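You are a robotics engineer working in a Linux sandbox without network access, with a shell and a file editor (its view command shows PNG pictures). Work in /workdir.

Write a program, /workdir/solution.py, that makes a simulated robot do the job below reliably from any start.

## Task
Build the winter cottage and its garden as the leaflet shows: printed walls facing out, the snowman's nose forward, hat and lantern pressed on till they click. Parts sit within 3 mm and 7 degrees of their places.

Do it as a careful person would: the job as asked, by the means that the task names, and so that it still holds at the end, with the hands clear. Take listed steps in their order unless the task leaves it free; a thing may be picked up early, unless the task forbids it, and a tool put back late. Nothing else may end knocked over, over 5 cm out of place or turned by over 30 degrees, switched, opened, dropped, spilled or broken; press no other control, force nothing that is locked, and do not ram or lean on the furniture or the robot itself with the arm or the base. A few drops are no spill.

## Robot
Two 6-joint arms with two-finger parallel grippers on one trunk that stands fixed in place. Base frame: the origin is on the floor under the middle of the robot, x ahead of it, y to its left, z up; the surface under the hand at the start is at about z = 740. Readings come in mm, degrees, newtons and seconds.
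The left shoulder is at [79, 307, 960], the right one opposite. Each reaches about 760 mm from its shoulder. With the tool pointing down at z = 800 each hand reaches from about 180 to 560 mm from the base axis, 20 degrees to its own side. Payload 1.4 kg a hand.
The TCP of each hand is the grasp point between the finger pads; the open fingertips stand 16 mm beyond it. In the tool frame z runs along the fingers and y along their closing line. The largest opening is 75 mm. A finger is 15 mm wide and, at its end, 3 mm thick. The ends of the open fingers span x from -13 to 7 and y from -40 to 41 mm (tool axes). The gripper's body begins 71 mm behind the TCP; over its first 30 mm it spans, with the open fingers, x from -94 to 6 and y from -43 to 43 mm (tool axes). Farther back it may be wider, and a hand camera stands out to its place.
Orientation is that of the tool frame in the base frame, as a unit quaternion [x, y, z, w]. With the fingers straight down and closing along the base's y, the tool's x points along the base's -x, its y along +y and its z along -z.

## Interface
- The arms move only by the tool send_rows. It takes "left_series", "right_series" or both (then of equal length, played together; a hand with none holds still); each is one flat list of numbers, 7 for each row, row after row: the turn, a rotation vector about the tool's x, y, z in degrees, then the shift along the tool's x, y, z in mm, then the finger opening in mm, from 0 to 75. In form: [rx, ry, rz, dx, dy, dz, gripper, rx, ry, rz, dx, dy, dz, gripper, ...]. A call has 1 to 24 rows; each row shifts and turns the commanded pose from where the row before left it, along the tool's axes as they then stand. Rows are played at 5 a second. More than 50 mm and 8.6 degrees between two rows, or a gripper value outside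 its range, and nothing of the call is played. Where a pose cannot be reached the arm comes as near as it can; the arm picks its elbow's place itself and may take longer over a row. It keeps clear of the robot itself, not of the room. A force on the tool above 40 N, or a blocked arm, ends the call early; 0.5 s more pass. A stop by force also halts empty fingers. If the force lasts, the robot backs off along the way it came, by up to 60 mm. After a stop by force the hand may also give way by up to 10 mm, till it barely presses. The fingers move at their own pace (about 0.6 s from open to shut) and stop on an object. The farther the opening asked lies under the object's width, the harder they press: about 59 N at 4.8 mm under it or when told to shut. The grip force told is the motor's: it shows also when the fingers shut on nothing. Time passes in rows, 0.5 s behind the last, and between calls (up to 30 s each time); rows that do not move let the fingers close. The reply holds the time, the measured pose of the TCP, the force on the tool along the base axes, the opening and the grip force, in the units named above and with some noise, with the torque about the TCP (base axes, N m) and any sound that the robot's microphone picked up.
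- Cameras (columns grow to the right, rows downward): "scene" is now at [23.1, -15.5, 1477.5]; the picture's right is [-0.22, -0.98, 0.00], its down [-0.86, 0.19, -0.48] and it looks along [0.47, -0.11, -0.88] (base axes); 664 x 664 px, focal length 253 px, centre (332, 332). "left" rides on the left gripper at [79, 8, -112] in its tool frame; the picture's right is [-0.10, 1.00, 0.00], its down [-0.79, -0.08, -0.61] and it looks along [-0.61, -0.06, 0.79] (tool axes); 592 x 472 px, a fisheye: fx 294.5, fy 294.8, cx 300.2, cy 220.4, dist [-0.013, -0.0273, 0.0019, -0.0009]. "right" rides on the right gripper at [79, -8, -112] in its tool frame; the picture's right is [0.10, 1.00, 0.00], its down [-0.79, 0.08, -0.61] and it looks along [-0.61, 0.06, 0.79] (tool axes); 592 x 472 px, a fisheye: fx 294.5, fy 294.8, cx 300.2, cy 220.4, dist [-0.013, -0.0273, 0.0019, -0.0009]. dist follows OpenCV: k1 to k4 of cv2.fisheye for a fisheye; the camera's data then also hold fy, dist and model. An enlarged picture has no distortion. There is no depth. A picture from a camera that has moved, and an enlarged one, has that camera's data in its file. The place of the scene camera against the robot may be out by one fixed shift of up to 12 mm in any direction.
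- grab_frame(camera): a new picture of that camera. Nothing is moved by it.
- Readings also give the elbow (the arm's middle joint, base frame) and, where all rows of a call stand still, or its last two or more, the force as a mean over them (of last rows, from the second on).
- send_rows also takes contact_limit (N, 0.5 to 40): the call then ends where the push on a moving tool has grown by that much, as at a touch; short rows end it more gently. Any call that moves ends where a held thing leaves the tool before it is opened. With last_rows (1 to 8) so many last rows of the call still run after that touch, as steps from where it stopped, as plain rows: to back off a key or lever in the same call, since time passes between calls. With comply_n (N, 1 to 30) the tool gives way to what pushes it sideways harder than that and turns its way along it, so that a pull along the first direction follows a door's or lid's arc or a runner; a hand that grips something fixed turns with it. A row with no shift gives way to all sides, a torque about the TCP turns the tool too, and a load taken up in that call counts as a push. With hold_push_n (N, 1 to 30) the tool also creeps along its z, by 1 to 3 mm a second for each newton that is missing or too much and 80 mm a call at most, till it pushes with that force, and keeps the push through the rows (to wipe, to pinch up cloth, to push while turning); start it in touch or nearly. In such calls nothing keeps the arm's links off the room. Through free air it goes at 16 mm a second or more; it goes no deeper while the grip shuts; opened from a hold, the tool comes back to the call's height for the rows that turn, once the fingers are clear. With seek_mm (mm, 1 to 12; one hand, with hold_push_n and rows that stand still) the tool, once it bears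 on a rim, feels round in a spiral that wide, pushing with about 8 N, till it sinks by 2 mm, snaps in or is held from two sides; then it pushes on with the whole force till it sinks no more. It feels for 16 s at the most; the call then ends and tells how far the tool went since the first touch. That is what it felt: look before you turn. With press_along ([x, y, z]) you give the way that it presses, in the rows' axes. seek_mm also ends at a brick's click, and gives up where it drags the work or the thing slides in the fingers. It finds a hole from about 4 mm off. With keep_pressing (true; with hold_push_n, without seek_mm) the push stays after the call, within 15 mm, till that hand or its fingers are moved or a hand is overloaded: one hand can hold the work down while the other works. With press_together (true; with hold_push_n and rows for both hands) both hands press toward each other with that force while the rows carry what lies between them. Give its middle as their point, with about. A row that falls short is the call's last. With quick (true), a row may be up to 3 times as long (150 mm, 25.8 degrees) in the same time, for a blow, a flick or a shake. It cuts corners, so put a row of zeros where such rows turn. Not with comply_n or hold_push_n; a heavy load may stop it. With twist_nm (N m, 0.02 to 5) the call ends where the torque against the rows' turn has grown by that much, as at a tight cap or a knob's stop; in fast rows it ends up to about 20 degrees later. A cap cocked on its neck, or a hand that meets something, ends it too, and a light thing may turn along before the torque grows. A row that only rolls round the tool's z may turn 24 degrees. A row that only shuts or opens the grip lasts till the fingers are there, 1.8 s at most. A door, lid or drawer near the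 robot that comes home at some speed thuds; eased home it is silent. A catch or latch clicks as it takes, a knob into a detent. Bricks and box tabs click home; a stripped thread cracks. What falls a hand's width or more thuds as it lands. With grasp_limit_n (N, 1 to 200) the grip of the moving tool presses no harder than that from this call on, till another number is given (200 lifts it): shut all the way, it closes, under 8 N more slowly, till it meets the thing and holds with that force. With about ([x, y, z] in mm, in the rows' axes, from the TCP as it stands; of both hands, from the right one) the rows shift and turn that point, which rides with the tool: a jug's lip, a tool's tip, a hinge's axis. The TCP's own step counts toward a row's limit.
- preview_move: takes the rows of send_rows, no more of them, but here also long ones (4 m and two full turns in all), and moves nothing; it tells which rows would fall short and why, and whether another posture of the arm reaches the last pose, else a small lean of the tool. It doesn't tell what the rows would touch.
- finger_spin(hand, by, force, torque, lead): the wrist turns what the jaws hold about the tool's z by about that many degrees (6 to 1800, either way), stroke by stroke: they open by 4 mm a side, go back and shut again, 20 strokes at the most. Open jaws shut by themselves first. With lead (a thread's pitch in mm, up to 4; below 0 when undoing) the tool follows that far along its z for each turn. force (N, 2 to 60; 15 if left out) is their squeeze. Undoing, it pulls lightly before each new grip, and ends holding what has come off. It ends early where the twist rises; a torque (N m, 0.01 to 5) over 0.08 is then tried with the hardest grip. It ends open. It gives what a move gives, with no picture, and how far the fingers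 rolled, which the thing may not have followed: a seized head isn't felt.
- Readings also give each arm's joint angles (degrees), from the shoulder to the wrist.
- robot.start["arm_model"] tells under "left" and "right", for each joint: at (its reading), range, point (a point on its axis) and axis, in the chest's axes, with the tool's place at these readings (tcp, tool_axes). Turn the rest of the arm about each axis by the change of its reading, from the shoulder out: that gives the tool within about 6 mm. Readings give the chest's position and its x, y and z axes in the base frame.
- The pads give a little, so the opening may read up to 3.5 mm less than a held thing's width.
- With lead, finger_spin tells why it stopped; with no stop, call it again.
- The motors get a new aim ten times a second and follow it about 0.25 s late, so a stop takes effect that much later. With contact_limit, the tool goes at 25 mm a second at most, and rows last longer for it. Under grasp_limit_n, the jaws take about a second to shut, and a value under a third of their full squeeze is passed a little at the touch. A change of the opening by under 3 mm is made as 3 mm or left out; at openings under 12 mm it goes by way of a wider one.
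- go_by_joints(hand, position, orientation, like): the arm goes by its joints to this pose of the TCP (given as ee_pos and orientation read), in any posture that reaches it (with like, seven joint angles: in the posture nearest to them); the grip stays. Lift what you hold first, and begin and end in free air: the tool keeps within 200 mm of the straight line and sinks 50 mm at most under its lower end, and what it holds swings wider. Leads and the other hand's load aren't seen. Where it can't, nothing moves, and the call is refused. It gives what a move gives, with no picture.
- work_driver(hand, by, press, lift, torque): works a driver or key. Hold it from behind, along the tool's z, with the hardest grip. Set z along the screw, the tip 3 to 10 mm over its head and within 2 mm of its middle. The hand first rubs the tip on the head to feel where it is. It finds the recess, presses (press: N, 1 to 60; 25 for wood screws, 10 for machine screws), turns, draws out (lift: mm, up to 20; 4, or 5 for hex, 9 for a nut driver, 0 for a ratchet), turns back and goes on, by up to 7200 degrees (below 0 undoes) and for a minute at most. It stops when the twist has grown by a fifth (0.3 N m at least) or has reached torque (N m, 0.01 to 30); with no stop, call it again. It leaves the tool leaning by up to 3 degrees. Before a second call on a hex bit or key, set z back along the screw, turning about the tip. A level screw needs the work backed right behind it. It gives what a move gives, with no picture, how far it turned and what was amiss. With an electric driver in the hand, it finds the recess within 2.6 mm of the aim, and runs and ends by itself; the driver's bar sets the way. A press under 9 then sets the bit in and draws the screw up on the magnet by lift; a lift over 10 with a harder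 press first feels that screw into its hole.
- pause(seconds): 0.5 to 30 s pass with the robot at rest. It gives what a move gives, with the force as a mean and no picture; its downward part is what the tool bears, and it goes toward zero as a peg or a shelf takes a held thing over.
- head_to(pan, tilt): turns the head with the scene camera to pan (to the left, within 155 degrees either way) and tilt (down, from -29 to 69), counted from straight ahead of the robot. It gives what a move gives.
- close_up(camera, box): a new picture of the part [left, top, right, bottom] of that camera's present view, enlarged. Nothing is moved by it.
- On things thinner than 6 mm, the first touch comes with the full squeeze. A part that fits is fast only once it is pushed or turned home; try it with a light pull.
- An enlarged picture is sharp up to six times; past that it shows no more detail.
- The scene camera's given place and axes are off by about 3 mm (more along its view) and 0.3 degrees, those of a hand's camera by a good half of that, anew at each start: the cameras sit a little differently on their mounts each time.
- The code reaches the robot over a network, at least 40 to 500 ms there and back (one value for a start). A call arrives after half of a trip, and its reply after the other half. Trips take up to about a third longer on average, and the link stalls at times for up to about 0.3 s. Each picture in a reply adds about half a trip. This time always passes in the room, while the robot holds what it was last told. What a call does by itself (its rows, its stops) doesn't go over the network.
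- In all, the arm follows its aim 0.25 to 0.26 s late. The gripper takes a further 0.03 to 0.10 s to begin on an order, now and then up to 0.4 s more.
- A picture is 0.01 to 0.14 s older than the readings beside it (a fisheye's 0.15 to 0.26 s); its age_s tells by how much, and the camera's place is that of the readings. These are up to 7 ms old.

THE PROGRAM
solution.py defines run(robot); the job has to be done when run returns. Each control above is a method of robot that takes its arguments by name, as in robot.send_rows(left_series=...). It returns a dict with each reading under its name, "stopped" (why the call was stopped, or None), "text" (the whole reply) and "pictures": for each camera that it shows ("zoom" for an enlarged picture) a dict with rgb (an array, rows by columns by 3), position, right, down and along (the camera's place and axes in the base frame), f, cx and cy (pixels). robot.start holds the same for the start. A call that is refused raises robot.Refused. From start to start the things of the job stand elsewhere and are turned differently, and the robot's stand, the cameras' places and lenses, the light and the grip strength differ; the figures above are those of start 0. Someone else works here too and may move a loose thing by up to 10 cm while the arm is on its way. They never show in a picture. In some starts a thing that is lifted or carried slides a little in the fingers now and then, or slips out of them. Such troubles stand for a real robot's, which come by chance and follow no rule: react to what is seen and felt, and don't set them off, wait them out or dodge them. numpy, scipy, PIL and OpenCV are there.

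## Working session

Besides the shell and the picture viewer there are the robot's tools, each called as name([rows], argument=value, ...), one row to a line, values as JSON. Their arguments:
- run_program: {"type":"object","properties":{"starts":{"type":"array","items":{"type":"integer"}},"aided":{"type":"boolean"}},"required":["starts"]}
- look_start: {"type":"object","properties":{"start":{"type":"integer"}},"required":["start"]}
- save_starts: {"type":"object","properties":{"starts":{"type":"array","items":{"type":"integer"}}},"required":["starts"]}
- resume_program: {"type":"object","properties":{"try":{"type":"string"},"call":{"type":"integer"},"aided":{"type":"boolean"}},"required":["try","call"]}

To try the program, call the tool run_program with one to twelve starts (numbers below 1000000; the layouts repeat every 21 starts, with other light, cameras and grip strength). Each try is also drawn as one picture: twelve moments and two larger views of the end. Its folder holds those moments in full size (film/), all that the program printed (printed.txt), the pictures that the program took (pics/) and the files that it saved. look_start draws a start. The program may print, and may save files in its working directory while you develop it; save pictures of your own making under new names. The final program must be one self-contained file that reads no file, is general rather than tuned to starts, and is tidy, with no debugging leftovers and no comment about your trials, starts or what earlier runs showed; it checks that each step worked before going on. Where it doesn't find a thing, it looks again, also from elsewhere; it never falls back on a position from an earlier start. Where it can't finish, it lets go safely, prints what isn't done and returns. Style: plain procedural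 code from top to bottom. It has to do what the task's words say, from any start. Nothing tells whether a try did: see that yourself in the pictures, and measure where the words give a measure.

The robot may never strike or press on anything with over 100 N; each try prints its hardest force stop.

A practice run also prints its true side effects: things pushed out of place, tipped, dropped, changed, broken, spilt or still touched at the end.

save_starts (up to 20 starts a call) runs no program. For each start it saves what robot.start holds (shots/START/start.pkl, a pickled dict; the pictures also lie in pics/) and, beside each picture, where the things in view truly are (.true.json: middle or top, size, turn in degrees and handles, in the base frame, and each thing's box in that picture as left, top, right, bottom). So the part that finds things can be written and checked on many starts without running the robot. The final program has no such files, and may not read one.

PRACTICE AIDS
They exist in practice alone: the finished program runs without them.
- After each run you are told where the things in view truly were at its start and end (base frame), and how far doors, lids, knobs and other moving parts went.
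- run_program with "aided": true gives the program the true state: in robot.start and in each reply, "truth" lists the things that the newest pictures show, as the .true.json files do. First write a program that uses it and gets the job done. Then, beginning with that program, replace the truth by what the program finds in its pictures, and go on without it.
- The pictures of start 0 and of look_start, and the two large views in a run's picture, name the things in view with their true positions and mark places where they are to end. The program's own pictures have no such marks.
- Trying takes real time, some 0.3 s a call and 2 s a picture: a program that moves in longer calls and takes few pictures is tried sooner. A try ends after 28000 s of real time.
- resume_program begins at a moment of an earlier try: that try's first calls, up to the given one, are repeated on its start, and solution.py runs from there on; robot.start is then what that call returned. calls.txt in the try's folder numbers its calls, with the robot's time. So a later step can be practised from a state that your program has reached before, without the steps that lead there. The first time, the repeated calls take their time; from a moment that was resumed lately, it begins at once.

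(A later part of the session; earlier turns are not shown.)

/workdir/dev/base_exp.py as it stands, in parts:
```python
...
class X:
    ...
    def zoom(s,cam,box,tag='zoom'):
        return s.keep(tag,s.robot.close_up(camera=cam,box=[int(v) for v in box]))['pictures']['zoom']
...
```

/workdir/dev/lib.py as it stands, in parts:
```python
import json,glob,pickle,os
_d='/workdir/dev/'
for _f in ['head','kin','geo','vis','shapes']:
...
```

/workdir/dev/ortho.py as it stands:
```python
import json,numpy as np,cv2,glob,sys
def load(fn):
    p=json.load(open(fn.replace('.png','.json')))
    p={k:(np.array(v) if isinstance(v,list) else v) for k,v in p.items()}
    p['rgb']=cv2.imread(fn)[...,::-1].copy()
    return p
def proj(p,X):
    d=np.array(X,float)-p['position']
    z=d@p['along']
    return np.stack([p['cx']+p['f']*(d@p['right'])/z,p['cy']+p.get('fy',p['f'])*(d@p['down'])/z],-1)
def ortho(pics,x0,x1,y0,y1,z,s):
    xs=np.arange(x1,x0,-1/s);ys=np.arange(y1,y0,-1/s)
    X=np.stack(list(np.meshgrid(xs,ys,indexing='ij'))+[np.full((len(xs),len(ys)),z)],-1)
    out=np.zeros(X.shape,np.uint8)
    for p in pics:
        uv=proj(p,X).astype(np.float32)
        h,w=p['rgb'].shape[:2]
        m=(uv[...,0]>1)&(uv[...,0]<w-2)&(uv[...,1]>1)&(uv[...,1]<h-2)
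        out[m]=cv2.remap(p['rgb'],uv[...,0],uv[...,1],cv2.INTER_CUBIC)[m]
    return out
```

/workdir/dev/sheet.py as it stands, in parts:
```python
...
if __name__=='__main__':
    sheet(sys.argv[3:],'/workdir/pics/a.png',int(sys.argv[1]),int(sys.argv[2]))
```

run_program(starts=[0,4,8,9,10,11,14,15,16,17,18,19])

```text
start 0: the program ran to its end; ended at 6 s after 9 calls; force stops 0; side effects: none; picture: runs/010_start0/film.png
truly, at the start (base frame, mm): snowy garden base middle [529.0, -127.0, 749.0], turned -89.0 degrees; door gable middle [563.0, 191.0, 800.0], turned -91.0 degrees; window gable middle [603.0, 190.0, 800.0], turned -91.0 degrees; side wall middle [483.0, 193.0, 780.0], turned -91.0 degrees; side wall middle [523.0, 192.0, 780.0], turned -91.0 degrees; picket fence middle [481.0, 89.0, 767.0], turned -91.0 degrees; picket fence middle [521.0, 88.0, 767.0], turned -91.0 degrees; picket fence middle [561.0, 87.0, 767.0], turned -91.0 degrees; picket fence middle [601.0, 86.0, 767.0], turned -91.0 degrees; cottage roof middle [365.0, 117.0, 778.0], turned 95.0 degrees; battery tea light middle [320.0, -8.0, 758.0], turned -101.0 degrees; green paper tree middle [394.0, -213.0, 788.0], turned -12.0 degrees; teal paper tree middle [349.0, -382.0, 779.0], turned 179.0 degrees; gold paper tree middle [389.0, -319.0, 770.0], turned 101.0 degrees; snowman body middle [571.0, -509.0, 772.0], turned -165.0 degrees; snowman head middle [369.0, -146.0, 749.0], turned 153.0 degrees
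truly, at the end (base frame, mm): snowy garden base middle [529.0, -127.0, 749.0], turned -89.0 degrees; door gable middle [563.0, 191.0, 800.0], turned -91.0 degrees; window gable middle [603.0, 190.0, 800.0], turned -91.0 degrees; side wall middle [483.0, 193.0, 780.0], turned -91.0 degrees; side wall middle [523.0, 192.0, 780.0], turned -91.0 degrees; picket fence middle [481.0, 89.0, 767.0], turned -91.0 degrees; picket fence middle [521.0, 88.0, 767.0], turned -91.0 degrees; picket fence middle [561.0, 87.0, 767.0], turned -91.0 degrees; picket fence middle [601.0, 86.0, 767.0], turned -91.0 degrees; cottage roof middle [365.0, 117.0, 778.0], turned 95.0 degrees; battery tea light middle [320.0, -8.0, 758.0], turned -101.0 degrees; green paper tree middle [394.0, -213.0, 788.0], turned -12.0 degrees; teal paper tree middle [349.0, -382.0, 779.0], turned 179.0 degrees; gold paper tree middle [389.0, -319.0, 770.0], turned 101.0 degrees; snowman body middle [571.0, -509.0, 772.0], turned -165.0 degrees; snowman head middle [369.0, -146.0, 749.0], turned 153.0 degrees

start 4: the program ran to its end; ended at 6 s after 9 calls; force stops 0; side effects: none; picture: runs/010_start4/film.png
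truly, at the start (base frame, mm): snowy garden base middle [370.0, -60.0, 749.0], turned -90.0 degrees; door gable middle [455.0, 272.0, 800.0], turned -92.0 degrees; window gable middle [495.0, 271.0, 800.0], turned -92.0 degrees; side wall middle [376.0, 275.0, 780.0], turned -92.0 degrees; side wall middle [416.0, 273.0, 780.0], turned -92.0 degrees; picket fence middle [372.0, 171.0, 767.0], turned -92.0 degrees; picket fence middle [412.0, 169.0, 767.0], turned -92.0 degrees; picket fence middle [452.0, 168.0, 767.0], turned -92.0 degrees; picket fence middle [492.0, 167.0, 767.0], turned -92.0 degrees; cottage roof middle [232.0, 149.0, 778.0], turned -81.0 degrees; battery tea light middle [266.0, 292.0, 758.0], turned -69.0 degrees; green paper tree middle [236.0, -373.0, 788.0], turned -154.0 degrees; teal paper tree middle [501.0, -462.0, 779.0], turned 179.0 degrees; gold paper tree middle [532.0, -319.0, 770.0], turned -9.0 degrees; snowman body middle [508.0, -36.0, 772.0], turned -48.0 degrees; snowman head middle [228.0, -173.0, 749.0], turned 86.0 degrees
truly, at the end (base frame, mm): snowy garden base middle [370.0, -60.0, 749.0], turned -90.0 degrees; door gable middle [455.0, 272.0, 800.0], turned -92.0 degrees; window gable middle [495.0, 271.0, 800.0], turned -92.0 degrees; side wall middle [376.0, 275.0, 780.0], turned -92.0 degrees; side wall middle [416.0, 273.0, 780.0], turned -92.0 degrees; picket fence middle [372.0, 171.0, 767.0], turned -92.0 degrees; picket fence middle [412.0, 169.0, 767.0], turned -92.0 degrees; picket fence middle [452.0, 168.0, 767.0], turned -92.0 degrees; picket fence middle [492.0, 167.0, 767.0], turned -92.0 degrees; cottage roof middle [232.0, 149.0, 778.0], turned -81.0 degrees; battery tea light middle [266.0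, 292.0, 758.0], turned -69.0 degrees; green paper tree middle [236.0, -373.0, 788.0], turned -154.0 degrees; teal paper tree middle [501.0, -462.0, 779.0], turned 179.0 degrees; gold paper tree middle [532.0, -319.0, 770.0], turned -9.0 degrees; snowman body middle [508.0, -36.0, 772.0], turned -48.0 degrees; snowman head middle [228.0, -173.0, 749.0], turned 86.0 degrees

start 8: the program ran to its end; ended at 5 s after 9 calls; force stops 0; side effects: none; picture: runs/010_start8/film.png
truly, at the start (base frame, mm): snowy garden base middle [453.0, -69.0, 749.0], turned -98.0 degrees; door gable middle [502.0, 267.0, 800.0], turned -92.0 degrees; window gable middle [542.0, 265.0, 800.0], turned -92.0 degrees; side wall middle [422.0, 269.0, 780.0], turned -92.0 degrees; side wall middle [462.0, 268.0, 780.0], turned -92.0 degrees; picket fence middle [419.0, 165.0, 767.0], turned -92.0 degrees; picket fence middle [459.0, 164.0, 767.0], turned -92.0 degrees; picket fence middle [499.0, 163.0, 767.0], turned -92.0 degrees; picket fence middle [539.0, 161.0, 767.0], turned -92.0 degrees; cottage roof middle [269.0, 182.0, 778.0], turned -98.0 degrees; battery tea light middle [280.0, -51.0, 758.0], turned 91.0 degrees; green paper tree middle [500.0, -257.0, 793.0], turned -91.0 degrees; teal paper tree middle [280.0, -379.0, 779.0], turned 113.0 degrees; gold paper tree middle [604.0, -338.0, 770.0], turned -33.0 degrees; snowman body middle [561.0, -467.0, 772.0], turned -115.0 degrees; snowman head middle [241.0, -258.0, 749.0], turned -7.0 degrees
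truly, at the end (base frame, mm): snowy garden base middle [453.0, -69.0, 749.0], turned -98.0 degrees; door gable middle [502.0, 267.0, 800.0], turned -92.0 degrees; window gable middle [542.0, 265.0, 800.0], turned -92.0 degrees; side wall middle [422.0, 269.0, 780.0], turned -92.0 degrees; side wall middle [462.0, 268.0, 780.0], turned -92.0 degrees; picket fence middle [419.0, 165.0, 767.0], turned -92.0 degrees; picket fence middle [459.0, 164.0, 767.0], turned -92.0 degrees; picket fence middle [499.0, 163.0, 767.0], turned -92.0 degrees; picket fence middle [539.0, 161.0, 767.0], turned -92.0 degrees; cottage roof middle [269.0, 182.0, 778.0], turned -98.0 degrees; battery tea light middle [280.0, -51.0, 758.0], turned 91.0 degrees; green paper tree middle [500.0, -257.0, 793.0], turned -91.0 degrees; teal paper tree middle [280.0, -379.0, 779.0], turned 113.0 degrees; gold paper tree middle [604.0, -338.0, 770.0], turned -33.0 degrees; snowman body middle [561.0, -467.0, 772.0], turned -115.0 degrees; snowman head middle [241.0, -258.0, 749.0], turned -7.0 degrees

start 9: the program ran to its end; ended at 6 s after 9 calls; force stops 0; side effects: none; picture: runs/010_start9/film.png
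truly, at the start (base frame, mm): snowy garden base middle [490.0, -67.0, 749.0], turned -89.0 degrees; door gable middle [517.0, 263.0, 800.0], turned -87.0 degrees; window gable middle [557.0, 265.0, 800.0], turned -87.0 degrees; side wall middle [437.0, 258.0, 780.0], turned -87.0 degrees; side wall middle [477.0, 260.0, 780.0], turned -87.0 degrees; picket fence middle [443.0, 154.0, 767.0], turned -87.0 degrees; picket fence middle [483.0, 157.0, 767.0], turned -87.0 degrees; picket fence middle [523.0, 159.0, 767.0], turned -87.0 degrees; picket fence middle [563.0, 161.0, 767.0], turned -87.0 degrees; cottage roof middle [312.0, 247.0, 778.0], turned 22.0 degrees; battery tea light middle [313.0, 55.0, 758.0], turned 103.0 degrees; green paper tree middle [347.0, -266.0, 788.0], turned 134.0 degrees; teal paper tree middle [342.0, -185.0, 779.0], turned -93.0 degrees; gold paper tree middle [604.0, -296.0, 770.0], turned -110.0 degrees; snowman body middle [679.0, -373.0, 772.0], turned -16.0 degrees; snowman head middle [318.0, -42.0, 749.0], turned -162.0 degrees
truly, at the end (base frame, mm): snowy garden base middle [490.0, -67.0, 749.0], turned -89.0 degrees; door gable middle [517.0, 263.0, 800.0], turned -87.0 degrees; window gable middle [557.0, 265.0, 800.0], turned -87.0 degrees; side wall middle [437.0, 258.0, 780.0], turned -87.0 degrees; side wall middle [477.0, 260.0, 780.0], turned -87.0 degrees; picket fence middle [443.0, 154.0, 767.0], turned -87.0 degrees; picket fence middle [483.0, 157.0, 767.0], turned -87.0 degrees; picket fence middle [523.0, 159.0, 767.0], turned -87.0 degrees; picket fence middle [563.0, 161.0, 767.0], turned -87.0 degrees; cottage roof middle [312.0, 247.0, 778.0], turned 22.0 degrees; battery tea light middle [313.0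, 55.0, 758.0], turned 103.0 degrees; green paper tree middle [347.0, -266.0, 788.0], turned 134.0 degrees; teal paper tree middle [342.0, -185.0, 779.0], turned -93.0 degrees; gold paper tree middle [604.0, -296.0, 770.0], turned -110.0 degrees; snowman body middle [679.0, -373.0, 772.0], turned -16.0 degrees; snowman head middle [318.0, -42.0, 749.0], turned -162.0 degrees

start 10: the program ran to its end; ended at 6 s after 9 calls; force stops 0; side effects: none; picture: runs/010_start10/film.png
truly, at the start (base frame, mm): snowy garden base middle [370.0, -60.0, 749.0], turned -90.0 degrees; door gable middle [432.0, 262.0, 800.0], turned -92.0 degrees; window gable middle [472.0, 261.0, 800.0], turned -92.0 degrees; side wall middle [352.0, 266.0, 780.0], turned -92.0 degrees; side wall middle [392.0, 264.0, 780.0], turned -92.0 degrees; picket fence middle [348.0, 162.0, 767.0], turned -92.0 degrees; picket fence middle [388.0, 160.0, 767.0], turned -92.0 degrees; picket fence middle [428.0, 159.0, 767.0], turned -92.0 degrees; picket fence middle [468.0, 157.0, 767.0], turned -92.0 degrees; cottage roof middle [223.0, 216.0, 778.0], turned 3.0 degrees; battery tea light middle [218.0, 92.0, 758.0], turned -95.0 degrees; green paper tree middle [498.0, -92.0, 788.0], turned -55.0 degrees; teal paper tree middle [577.0, -372.0, 779.0], turned -124.0 degrees; gold paper tree middle [201.0, -234.0, 770.0], turned 105.0 degrees; snowman body middle [372.0, -461.0, 772.0], turned 102.0 degrees; snowman head middle [289.0, 115.0, 749.0], turned 142.0 degrees
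truly, at the end (base frame, mm): snowy garden base middle [370.0, -60.0, 749.0], turned -90.0 degrees; door gable middle [432.0, 262.0, 800.0], turned -92.0 degrees; window gable middle [472.0, 261.0, 800.0], turned -92.0 degrees; side wall middle [352.0, 266.0, 780.0], turned -92.0 degrees; side wall middle [392.0, 264.0, 780.0], turned -92.0 degrees; picket fence middle [348.0, 162.0, 767.0], turned -92.0 degrees; picket fence middle [388.0, 160.0, 767.0], turned -92.0 degrees; picket fence middle [428.0, 159.0, 767.0], turned -92.0 degrees; picket fence middle [468.0, 157.0, 767.0], turned -92.0 degrees; cottage roof middle [223.0, 216.0, 778.0], turned 3.0 degrees; battery tea light middle [218.0, 92.0, 758.0], turned -95.0 degrees; green paper tree middle [498.0, -92.0, 788.0], turned -55.0 degrees; teal paper tree middle [577.0, -372.0, 779.0], turned -124.0 degrees; gold paper tree middle [201.0, -234.0, 770.0], turned 105.0 degrees; snowman body middle [372.0, -461.0, 772.0], turned 102.0 degrees; snowman head middle [289.0, 115.0, 749.0], turned 142.0 degrees

start 11: the program ran to its end; ended at 8 s after 9 calls; force stops 0; side effects: none; picture: runs/010_start11/film.png
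truly, at the start (base frame, mm): snowy garden base middle [499.0, -114.0, 749.0], turned -85.0 degrees; door gable middle [541.0, 226.0, 800.0], turned -89.0 degrees; window gable middle [581.0, 226.0, 800.0], turned -89.0 degrees; side wall middle [461.0, 225.0, 780.0], turned -89.0 degrees; side wall middle [501.0, 225.0, 780.0], turned -89.0 degrees; picket fence middle [462.0, 121.0, 767.0], turned -89.0 degrees; picket fence middle [502.0, 121.0, 767.0], turned -89.0 degrees; picket fence middle [542.0, 122.0, 767.0], turned -89.0 degrees; picket fence middle [582.0, 122.0, 767.0], turned -89.0 degrees; cottage roof middle [357.0, 184.0, 778.0], turned -54.0 degrees; battery tea light middle [356.0, -203.0, 758.0], turned -56.0 degrees; green paper tree middle [603.0, -487.0, 788.0], turned 81.0 degrees; teal paper tree middle [261.0, -239.0, 779.0], turned 88.0 degrees; gold paper tree middle [492.0, -512.0, 770.0], turned 159.0 degrees; snowman body middle [623.0, -321.0, 772.0], turned 96.0 degrees; snowman head middle [362.0, -365.0, 749.0], turned 28.0 degrees
truly, at the end (base frame, mm): snowy garden base middle [499.0, -114.0, 749.0], turned -85.0 degrees; door gable middle [541.0, 226.0, 800.0], turned -89.0 degrees; window gable middle [581.0, 226.0, 800.0], turned -89.0 degrees; side wall middle [461.0, 225.0, 780.0], turned -89.0 degrees; side wall middle [501.0, 225.0, 780.0], turned -89.0 degrees; picket fence middle [462.0, 121.0, 767.0], turned -89.0 degrees; picket fence middle [502.0, 121.0, 767.0], turned -89.0 degrees; picket fence middle [542.0, 122.0, 767.0], turned -89.0 degrees; picket fence middle [582.0, 122.0, 767.0], turned -89.0 degrees; cottage roof middle [357.0, 184.0, 778.0], turned -54.0 degrees; battery tea light middle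 [356.0, -203.0, 758.0], turned -56.0 degrees; green paper tree middle [603.0, -487.0, 788.0], turned 81.0 degrees; teal paper tree middle [261.0, -239.0, 779.0], turned 88.0 degrees; gold paper tree middle [492.0, -512.0, 770.0], turned 159.0 degrees; snowman body middle [623.0, -321.0, 772.0], turned 96.0 degrees; snowman head middle [362.0, -365.0, 749.0], turned 28.0 degrees

start 14: the program ran to its end; ended at 6 s after 9 calls; force stops 0; side effects: none; picture: runs/010_start14/film.png
truly, at the start (base frame, mm): snowy garden base middle [520.0, -110.0, 749.0], turned -90.0 degrees; door gable middle [592.0, 200.0, 800.0], turned -91.0 degrees; window gable middle [632.0, 200.0, 800.0], turned -91.0 degrees; side wall middle [512.0, 201.0, 780.0], turned -91.0 degrees; side wall middle [552.0, 201.0, 780.0], turned -91.0 degrees; picket fence middle [511.0, 97.0, 767.0], turned -91.0 degrees; picket fence middle [551.0, 97.0, 767.0], turned -91.0 degrees; picket fence middle [591.0, 96.0, 767.0], turned -91.0 degrees; picket fence middle [631.0, 96.0, 767.0], turned -91.0 degrees; cottage roof middle [405.0, 135.0, 778.0], turned -106.0 degrees; battery tea light middle [352.0, -49.0, 758.0], turned -152.0 degrees; green paper tree middle [638.0, -484.0, 788.0], turned -162.0 degrees; teal paper tree middle [340.0, -201.0, 779.0], turned 171.0 degrees; gold paper tree middle [691.0, -415.0, 770.0], turned -135.0 degrees; snowman body middle [455.0, -428.0, 772.0], turned 177.0 degrees; snowman head middle [360.0, -138.0, 749.0], turned 61.0 degrees
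truly, at the end (base frame, mm): snowy garden base middle [520.0, -110.0, 749.0], turned -90.0 degrees; door gable middle [592.0, 200.0, 800.0], turned -91.0 degrees; window gable middle [632.0, 200.0, 800.0], turned -91.0 degrees; side wall middle [512.0, 201.0, 780.0], turned -91.0 degrees; side wall middle [552.0, 201.0, 780.0], turned -91.0 degrees; picket fence middle [511.0, 97.0, 767.0], turned -91.0 degrees; picket fence middle [551.0, 97.0, 767.0], turned -91.0 degrees; picket fence middle [591.0, 96.0, 767.0], turned -91.0 degrees; picket fence middle [631.0, 96.0, 767.0], turned -91.0 degrees; cottage roof middle [405.0, 135.0, 778.0], turned -106.0 degrees; battery tea light middle [352.0, -49.0, 758.0], turned -152.0 degrees; green paper tree middle [638.0, -484.0, 788.0], turned -162.0 degrees; teal paper tree middle [340.0, -201.0, 779.0], turned 171.0 degrees; gold paper tree middle [691.0, -415.0, 770.0], turned -135.0 degrees; snowman body middle [455.0, -428.0, 772.0], turned 177.0 degrees; snowman head middle [360.0, -138.0, 749.0], turned 61.0 degrees

start 15: the program ran to its end; ended at 5 s after 9 calls; force stops 0; side effects: none; picture: runs/010_start15/film.png
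truly, at the start (base frame, mm): snowy garden base middle [489.0, -45.0, 749.0], turned -92.0 degrees; door gable middle [511.0, 255.0, 800.0], turned -88.0 degrees; window gable middle [551.0, 256.0, 800.0], turned -88.0 degrees; side wall middle [431.0, 253.0, 780.0], turned -88.0 degrees; side wall middle [471.0, 254.0, 780.0], turned -88.0 degrees; picket fence middle [434.0, 149.0, 767.0], turned -88.0 degrees; picket fence middle [474.0, 150.0, 767.0], turned -88.0 degrees; picket fence middle [514.0, 151.0, 767.0], turned -88.0 degrees; picket fence middle [554.0, 152.0, 767.0], turned -88.0 degrees; cottage roof middle [332.0, 194.0, 778.0], turned -66.0 degrees; battery tea light middle [296.0, -11.0, 758.0], turned 107.0 degrees; green paper tree middle [346.0, -323.0, 788.0], turned 42.0 degrees; teal paper tree middle [360.0, -245.0, 779.0], turned -71.0 degrees; gold paper tree middle [563.0, -472.0, 770.0], turned 128.0 degrees; snowman body middle [675.0, -349.0, 772.0], turned 51.0 degrees; snowman head middle [267.0, 49.0, 749.0], turned 136.0 degrees
truly, at the end (base frame, mm): snowy garden base middle [489.0, -45.0, 749.0], turned -92.0 degrees; door gable middle [511.0, 255.0, 800.0], turned -88.0 degrees; window gable middle [551.0, 256.0, 800.0], turned -88.0 degrees; side wall middle [431.0, 253.0, 780.0], turned -88.0 degrees; side wall middle [471.0, 254.0, 780.0], turned -88.0 degrees; picket fence middle [434.0, 149.0, 767.0], turned -88.0 degrees; picket fence middle [474.0, 150.0, 767.0], turned -88.0 degrees; picket fence middle [514.0, 151.0, 767.0], turned -88.0 degrees; picket fence middle [554.0, 152.0, 767.0], turned -88.0 degrees; cottage roof middle [332.0, 194.0, 778.0], turned -66.0 degrees; battery tea light middle [296.0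, -11.0, 758.0], turned 107.0 degrees; green paper tree middle [346.0, -323.0, 788.0], turned 42.0 degrees; teal paper tree middle [360.0, -245.0, 779.0], turned -71.0 degrees; gold paper tree middle [563.0, -472.0, 770.0], turned 128.0 degrees; snowman body middle [675.0, -349.0, 772.0], turned 51.0 degrees; snowman head middle [267.0, 49.0, 749.0], turned 136.0 degrees

start 16: the program ran to its end; ended at 7 s after 9 calls; force stops 0; side effects: none; picture: runs/010_start16/film.png
truly, at the start (base frame, mm): snowy garden base middle [438.0, 4.0, 749.0], turned -91.0 degrees; door gable middle [522.0, 303.0, 800.0], turned -91.0 degrees; window gable middle [562.0, 302.0, 800.0], turned -91.0 degrees; side wall middle [442.0, 305.0, 780.0], turned -91.0 degrees; side wall middle [482.0, 304.0, 780.0], turned -91.0 degrees; picket fence middle [440.0, 201.0, 767.0], turned -91.0 degrees; picket fence middle [480.0, 200.0, 767.0], turned -91.0 degrees; picket fence middle [520.0, 199.0, 767.0], turned -91.0 degrees; picket fence middle [560.0, 198.0, 767.0], turned -91.0 degrees; cottage roof middle [323.0, 234.0, 778.0], turned -118.0 degrees; battery tea light middle [285.0, -152.0, 758.0], turned -152.0 degrees; green paper tree middle [271.0, -224.0, 788.0], turned -51.0 degrees; teal paper tree middle [550.0, -265.0, 784.0], turned -90.0 degrees; gold paper tree middle [665.0, -260.0, 770.0], turned -63.0 degrees; snowman body middle [331.0, -225.0, 772.0], turned -135.0 degrees; snowman head middle [343.0, -317.0, 749.0], turned 57.0 degrees
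truly, at the end (base frame, mm): snowy garden base middle [438.0, 4.0, 749.0], turned -91.0 degrees; door gable middle [522.0, 303.0, 800.0], turned -91.0 degrees; window gable middle [562.0, 302.0, 800.0], turned -91.0 degrees; side wall middle [442.0, 305.0, 780.0], turned -91.0 degrees; side wall middle [482.0, 304.0, 780.0], turned -91.0 degrees; picket fence middle [440.0, 201.0, 767.0], turned -91.0 degrees; picket fence middle [480.0, 200.0, 767.0], turned -91.0 degrees; picket fence middle [520.0, 199.0, 767.0], turned -91.0 degrees; picket fence middle [560.0, 198.0, 767.0], turned -91.0 degrees; cottage roof middle [323.0, 234.0, 778.0], turned -118.0 degrees; battery tea light middle [285.0, -152.0, 758.0], turned -152.0 degrees; green paper tree middle [271.0, -224.0, 788.0], turned -51.0 degrees; teal paper tree middle [550.0, -265.0, 784.0], turned -90.0 degrees; gold paper tree middle [665.0, -260.0, 770.0], turned -63.0 degrees; snowman body middle [331.0, -225.0, 772.0], turned -135.0 degrees; snowman head middle [343.0, -317.0, 749.0], turned 57.0 degrees

start 17: the program ran to its end; ended at 9 s after 9 calls; force stops 0; side effects: none; picture: runs/010_start17/film.png
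truly, at the start (base frame, mm): snowy garden base middle [497.0, -57.0, 749.0], turned -94.0 degrees; door gable middle [546.0, 263.0, 800.0], turned -94.0 degrees; window gable middle [585.0, 260.0, 800.0], turned -94.0 degrees; side wall middle [466.0, 269.0, 780.0], turned -94.0 degrees; side wall middle [506.0, 266.0, 780.0], turned -94.0 degrees; picket fence middle [458.0, 165.0, 767.0], turned -94.0 degrees; picket fence middle [498.0, 162.0, 767.0], turned -94.0 degrees; picket fence middle [538.0, 159.0, 767.0], turned -94.0 degrees; picket fence middle [578.0, 156.0, 767.0], turned -94.0 degrees; cottage roof middle [333.0, 142.0, 778.0], turned -87.0 degrees; battery tea light middle [312.0, 244.0, 758.0], turned 131.0 degrees; green paper tree middle [635.0, -456.0, 788.0], turned 63.0 degrees; teal paper tree middle [683.0, -304.0, 779.0], turned 13.0 degrees; gold paper tree middle [367.0, -413.0, 770.0], turned -18.0 degrees; snowman body middle [352.0, -191.0, 772.0], turned -147.0 degrees; snowman head middle [303.0, -84.0, 749.0], turned -112.0 degrees
truly, at the end (base frame, mm): snowy garden base middle [497.0, -57.0, 749.0], turned -94.0 degrees; door gable middle [546.0, 263.0, 800.0], turned -94.0 degrees; window gable middle [585.0, 260.0, 800.0], turned -94.0 degrees; side wall middle [466.0, 269.0, 780.0], turned -94.0 degrees; side wall middle [506.0, 266.0, 780.0], turned -94.0 degrees; picket fence middle [458.0, 165.0, 767.0], turned -94.0 degrees; picket fence middle [498.0, 162.0, 767.0], turned -94.0 degrees; picket fence middle [538.0, 159.0, 767.0], turned -94.0 degrees; picket fence middle [578.0, 156.0, 767.0], turned -94.0 degrees; cottage roof middle [333.0, 142.0, 778.0], turned -87.0 degrees; battery tea light middle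 [312.0, 244.0, 758.0], turned 131.0 degrees; green paper tree middle [635.0, -456.0, 788.0], turned 63.0 degrees; teal paper tree middle [683.0, -304.0, 779.0], turned 13.0 degrees; gold paper tree middle [367.0, -413.0, 770.0], turned -18.0 degrees; snowman body middle [352.0, -191.0, 772.0], turned -147.0 degrees; snowman head middle [303.0, -84.0, 749.0], turned -112.0 degrees

start 18: the program ran to its end; ended at 7 s after 9 calls; force stops 0; side effects: none; picture: runs/010_start18/film.png
truly, at the start (base frame, mm): snowy garden base middle [454.0, -72.0, 749.0], turned -94.0 degrees; door gable middle [468.0, 275.0, 800.0], turned -91.0 degrees; window gable middle [508.0, 274.0, 800.0], turned -91.0 degrees; side wall middle [388.0, 277.0, 780.0], turned -91.0 degrees; side wall middle [428.0, 276.0, 780.0], turned -91.0 degrees; picket fence middle [386.0, 173.0, 767.0], turned -91.0 degrees; picket fence middle [426.0, 172.0, 767.0], turned -91.0 degrees; picket fence middle [466.0, 171.0, 767.0], turned -91.0 degrees; picket fence middle [506.0, 170.0, 767.0], turned -91.0 degrees; cottage roof middle [262.0, 119.0, 778.0], turned -87.0 degrees; battery tea light middle [309.0, 216.0, 758.0], turned 29.0 degrees; green paper tree middle [284.0, -229.0, 788.0], turned -148.0 degrees; teal paper tree middle [268.0, -310.0, 779.0], turned 178.0 degrees; gold paper tree middle [575.0, -327.0, 770.0], turned -95.0 degrees; snowman body middle [444.0, -455.0, 772.0], turned -169.0 degrees; snowman head middle [232.0, -391.0, 749.0], turned -77.0 degrees
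truly, at the end (base frame, mm): snowy garden base middle [454.0, -72.0, 749.0], turned -94.0 degrees; door gable middle [468.0, 275.0, 800.0], turned -91.0 degrees; window gable middle [508.0, 274.0, 800.0], turned -91.0 degrees; side wall middle [388.0, 277.0, 780.0], turned -91.0 degrees; side wall middle [428.0, 276.0, 780.0], turned -91.0 degrees; picket fence middle [386.0, 173.0, 767.0], turned -91.0 degrees; picket fence middle [426.0, 172.0, 767.0], turned -91.0 degrees; picket fence middle [466.0, 171.0, 767.0], turned -91.0 degrees; picket fence middle [506.0, 170.0, 767.0], turned -91.0 degrees; cottage roof middle [262.0, 119.0, 778.0], turned -87.0 degrees; battery tea light middle [309.0, 216.0, 758.0], turned 29.0 degrees; green paper tree middle [284.0, -229.0, 788.0], turned -148.0 degrees; teal paper tree middle [268.0, -310.0, 779.0], turned 178.0 degrees; gold paper tree middle [575.0, -327.0, 770.0], turned -95.0 degrees; snowman body middle [444.0, -455.0, 772.0], turned -169.0 degrees; snowman head middle [232.0, -391.0, 749.0], turned -77.0 degrees

start 19: the program ran to its end; ended at 11 s after 9 calls; force stops 0; side effects: none; picture: runs/010_start19/film.png
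truly, at the start (base frame, mm): snowy garden base middle [418.0, -12.0, 749.0], turned -89.0 degrees; door gable middle [485.0, 322.0, 800.0], turned -92.0 degrees; window gable middle [525.0, 320.0, 800.0], turned -92.0 degrees; side wall middle [405.0, 325.0, 780.0], turned -92.0 degrees; side wall middle [445.0, 323.0, 780.0], turned -92.0 degrees; picket fence middle [401.0, 221.0, 767.0], turned -92.0 degrees; picket fence middle [441.0, 219.0, 767.0], turned -92.0 degrees; picket fence middle [481.0, 218.0, 767.0], turned -92.0 degrees; picket fence middle [521.0, 216.0, 767.0], turned -92.0 degrees; cottage roof middle [288.0, 293.0, 778.0], turned 122.0 degrees; battery tea light middle [269.0, 99.0, 758.0], turned 117.0 degrees; green paper tree middle [237.0, -231.0, 788.0], turned 170.0 degrees; teal paper tree middle [612.0, -196.0, 779.0], turned 80.0 degrees; gold paper tree middle [217.0, -119.0, 770.0], turned 28.0 degrees; snowman body middle [630.0, -318.0, 772.0], turned 118.0 degrees; snowman head middle [217.0, 46.0, 749.0], turned 2.0 degrees
truly, at the end (base frame, mm): snowy garden base middle [418.0, -12.0, 749.0], turned -89.0 degrees; door gable middle [485.0, 322.0, 800.0], turned -92.0 degrees; window gable middle [525.0, 320.0, 800.0], turned -92.0 degrees; side wall middle [405.0, 325.0, 780.0], turned -92.0 degrees; side wall middle [445.0, 323.0, 780.0], turned -92.0 degrees; picket fence middle [401.0, 221.0, 767.0], turned -92.0 degrees; picket fence middle [441.0, 219.0, 767.0], turned -92.0 degrees; picket fence middle [481.0, 218.0, 767.0], turned -92.0 degrees; picket fence middle [521.0, 216.0, 767.0], turned -92.0 degrees; cottage roof middle [288.0, 293.0, 778.0], turned 122.0 degrees; battery tea light middle [269.0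, 99.0, 758.0], turned 117.0 degrees; green paper tree middle [237.0, -231.0, 788.0], turned 170.0 degrees; teal paper tree middle [612.0, -196.0, 779.0], turned 80.0 degrees; gold paper tree middle [217.0, -119.0, 770.0], turned 28.0 degrees; snowman body middle [630.0, -318.0, 772.0], turned 118.0 degrees; snowman head middle [217.0, 46.0, 749.0], turned 2.0 degrees
```

```bash
cd /workdir
cat > /tmp/ov.py <<'EOF'
import sys;sys.path.insert(0,'/workdir/dev')
from ortho import *
ims=[]
for i in map(int,sys.argv[1:]):
    d=glob.glob(f'/workdir/runs/0[01][04]_start{i}')[0]
    ps=[load(f) for f in sorted(glob.glob(d+'/pics/*zoom.png'))]
    o=ortho(ps,160,800,-600,460,745,0.6)[...,::-1].copy()
    cv2.putText(o,str(i),(5,25),0,0.8,(0,255,0),2);ims.append(o)
cv2.imwrite('/workdir/pics/a.png',np.vstack([np.hstack(ims[i:i+3]) for i in range(0,len(ims),3)]))
EOF
python3 /tmp/ov.py 0 4 8 9 10 11 14 15 16 17 18 19
```

```text
(no output)
```

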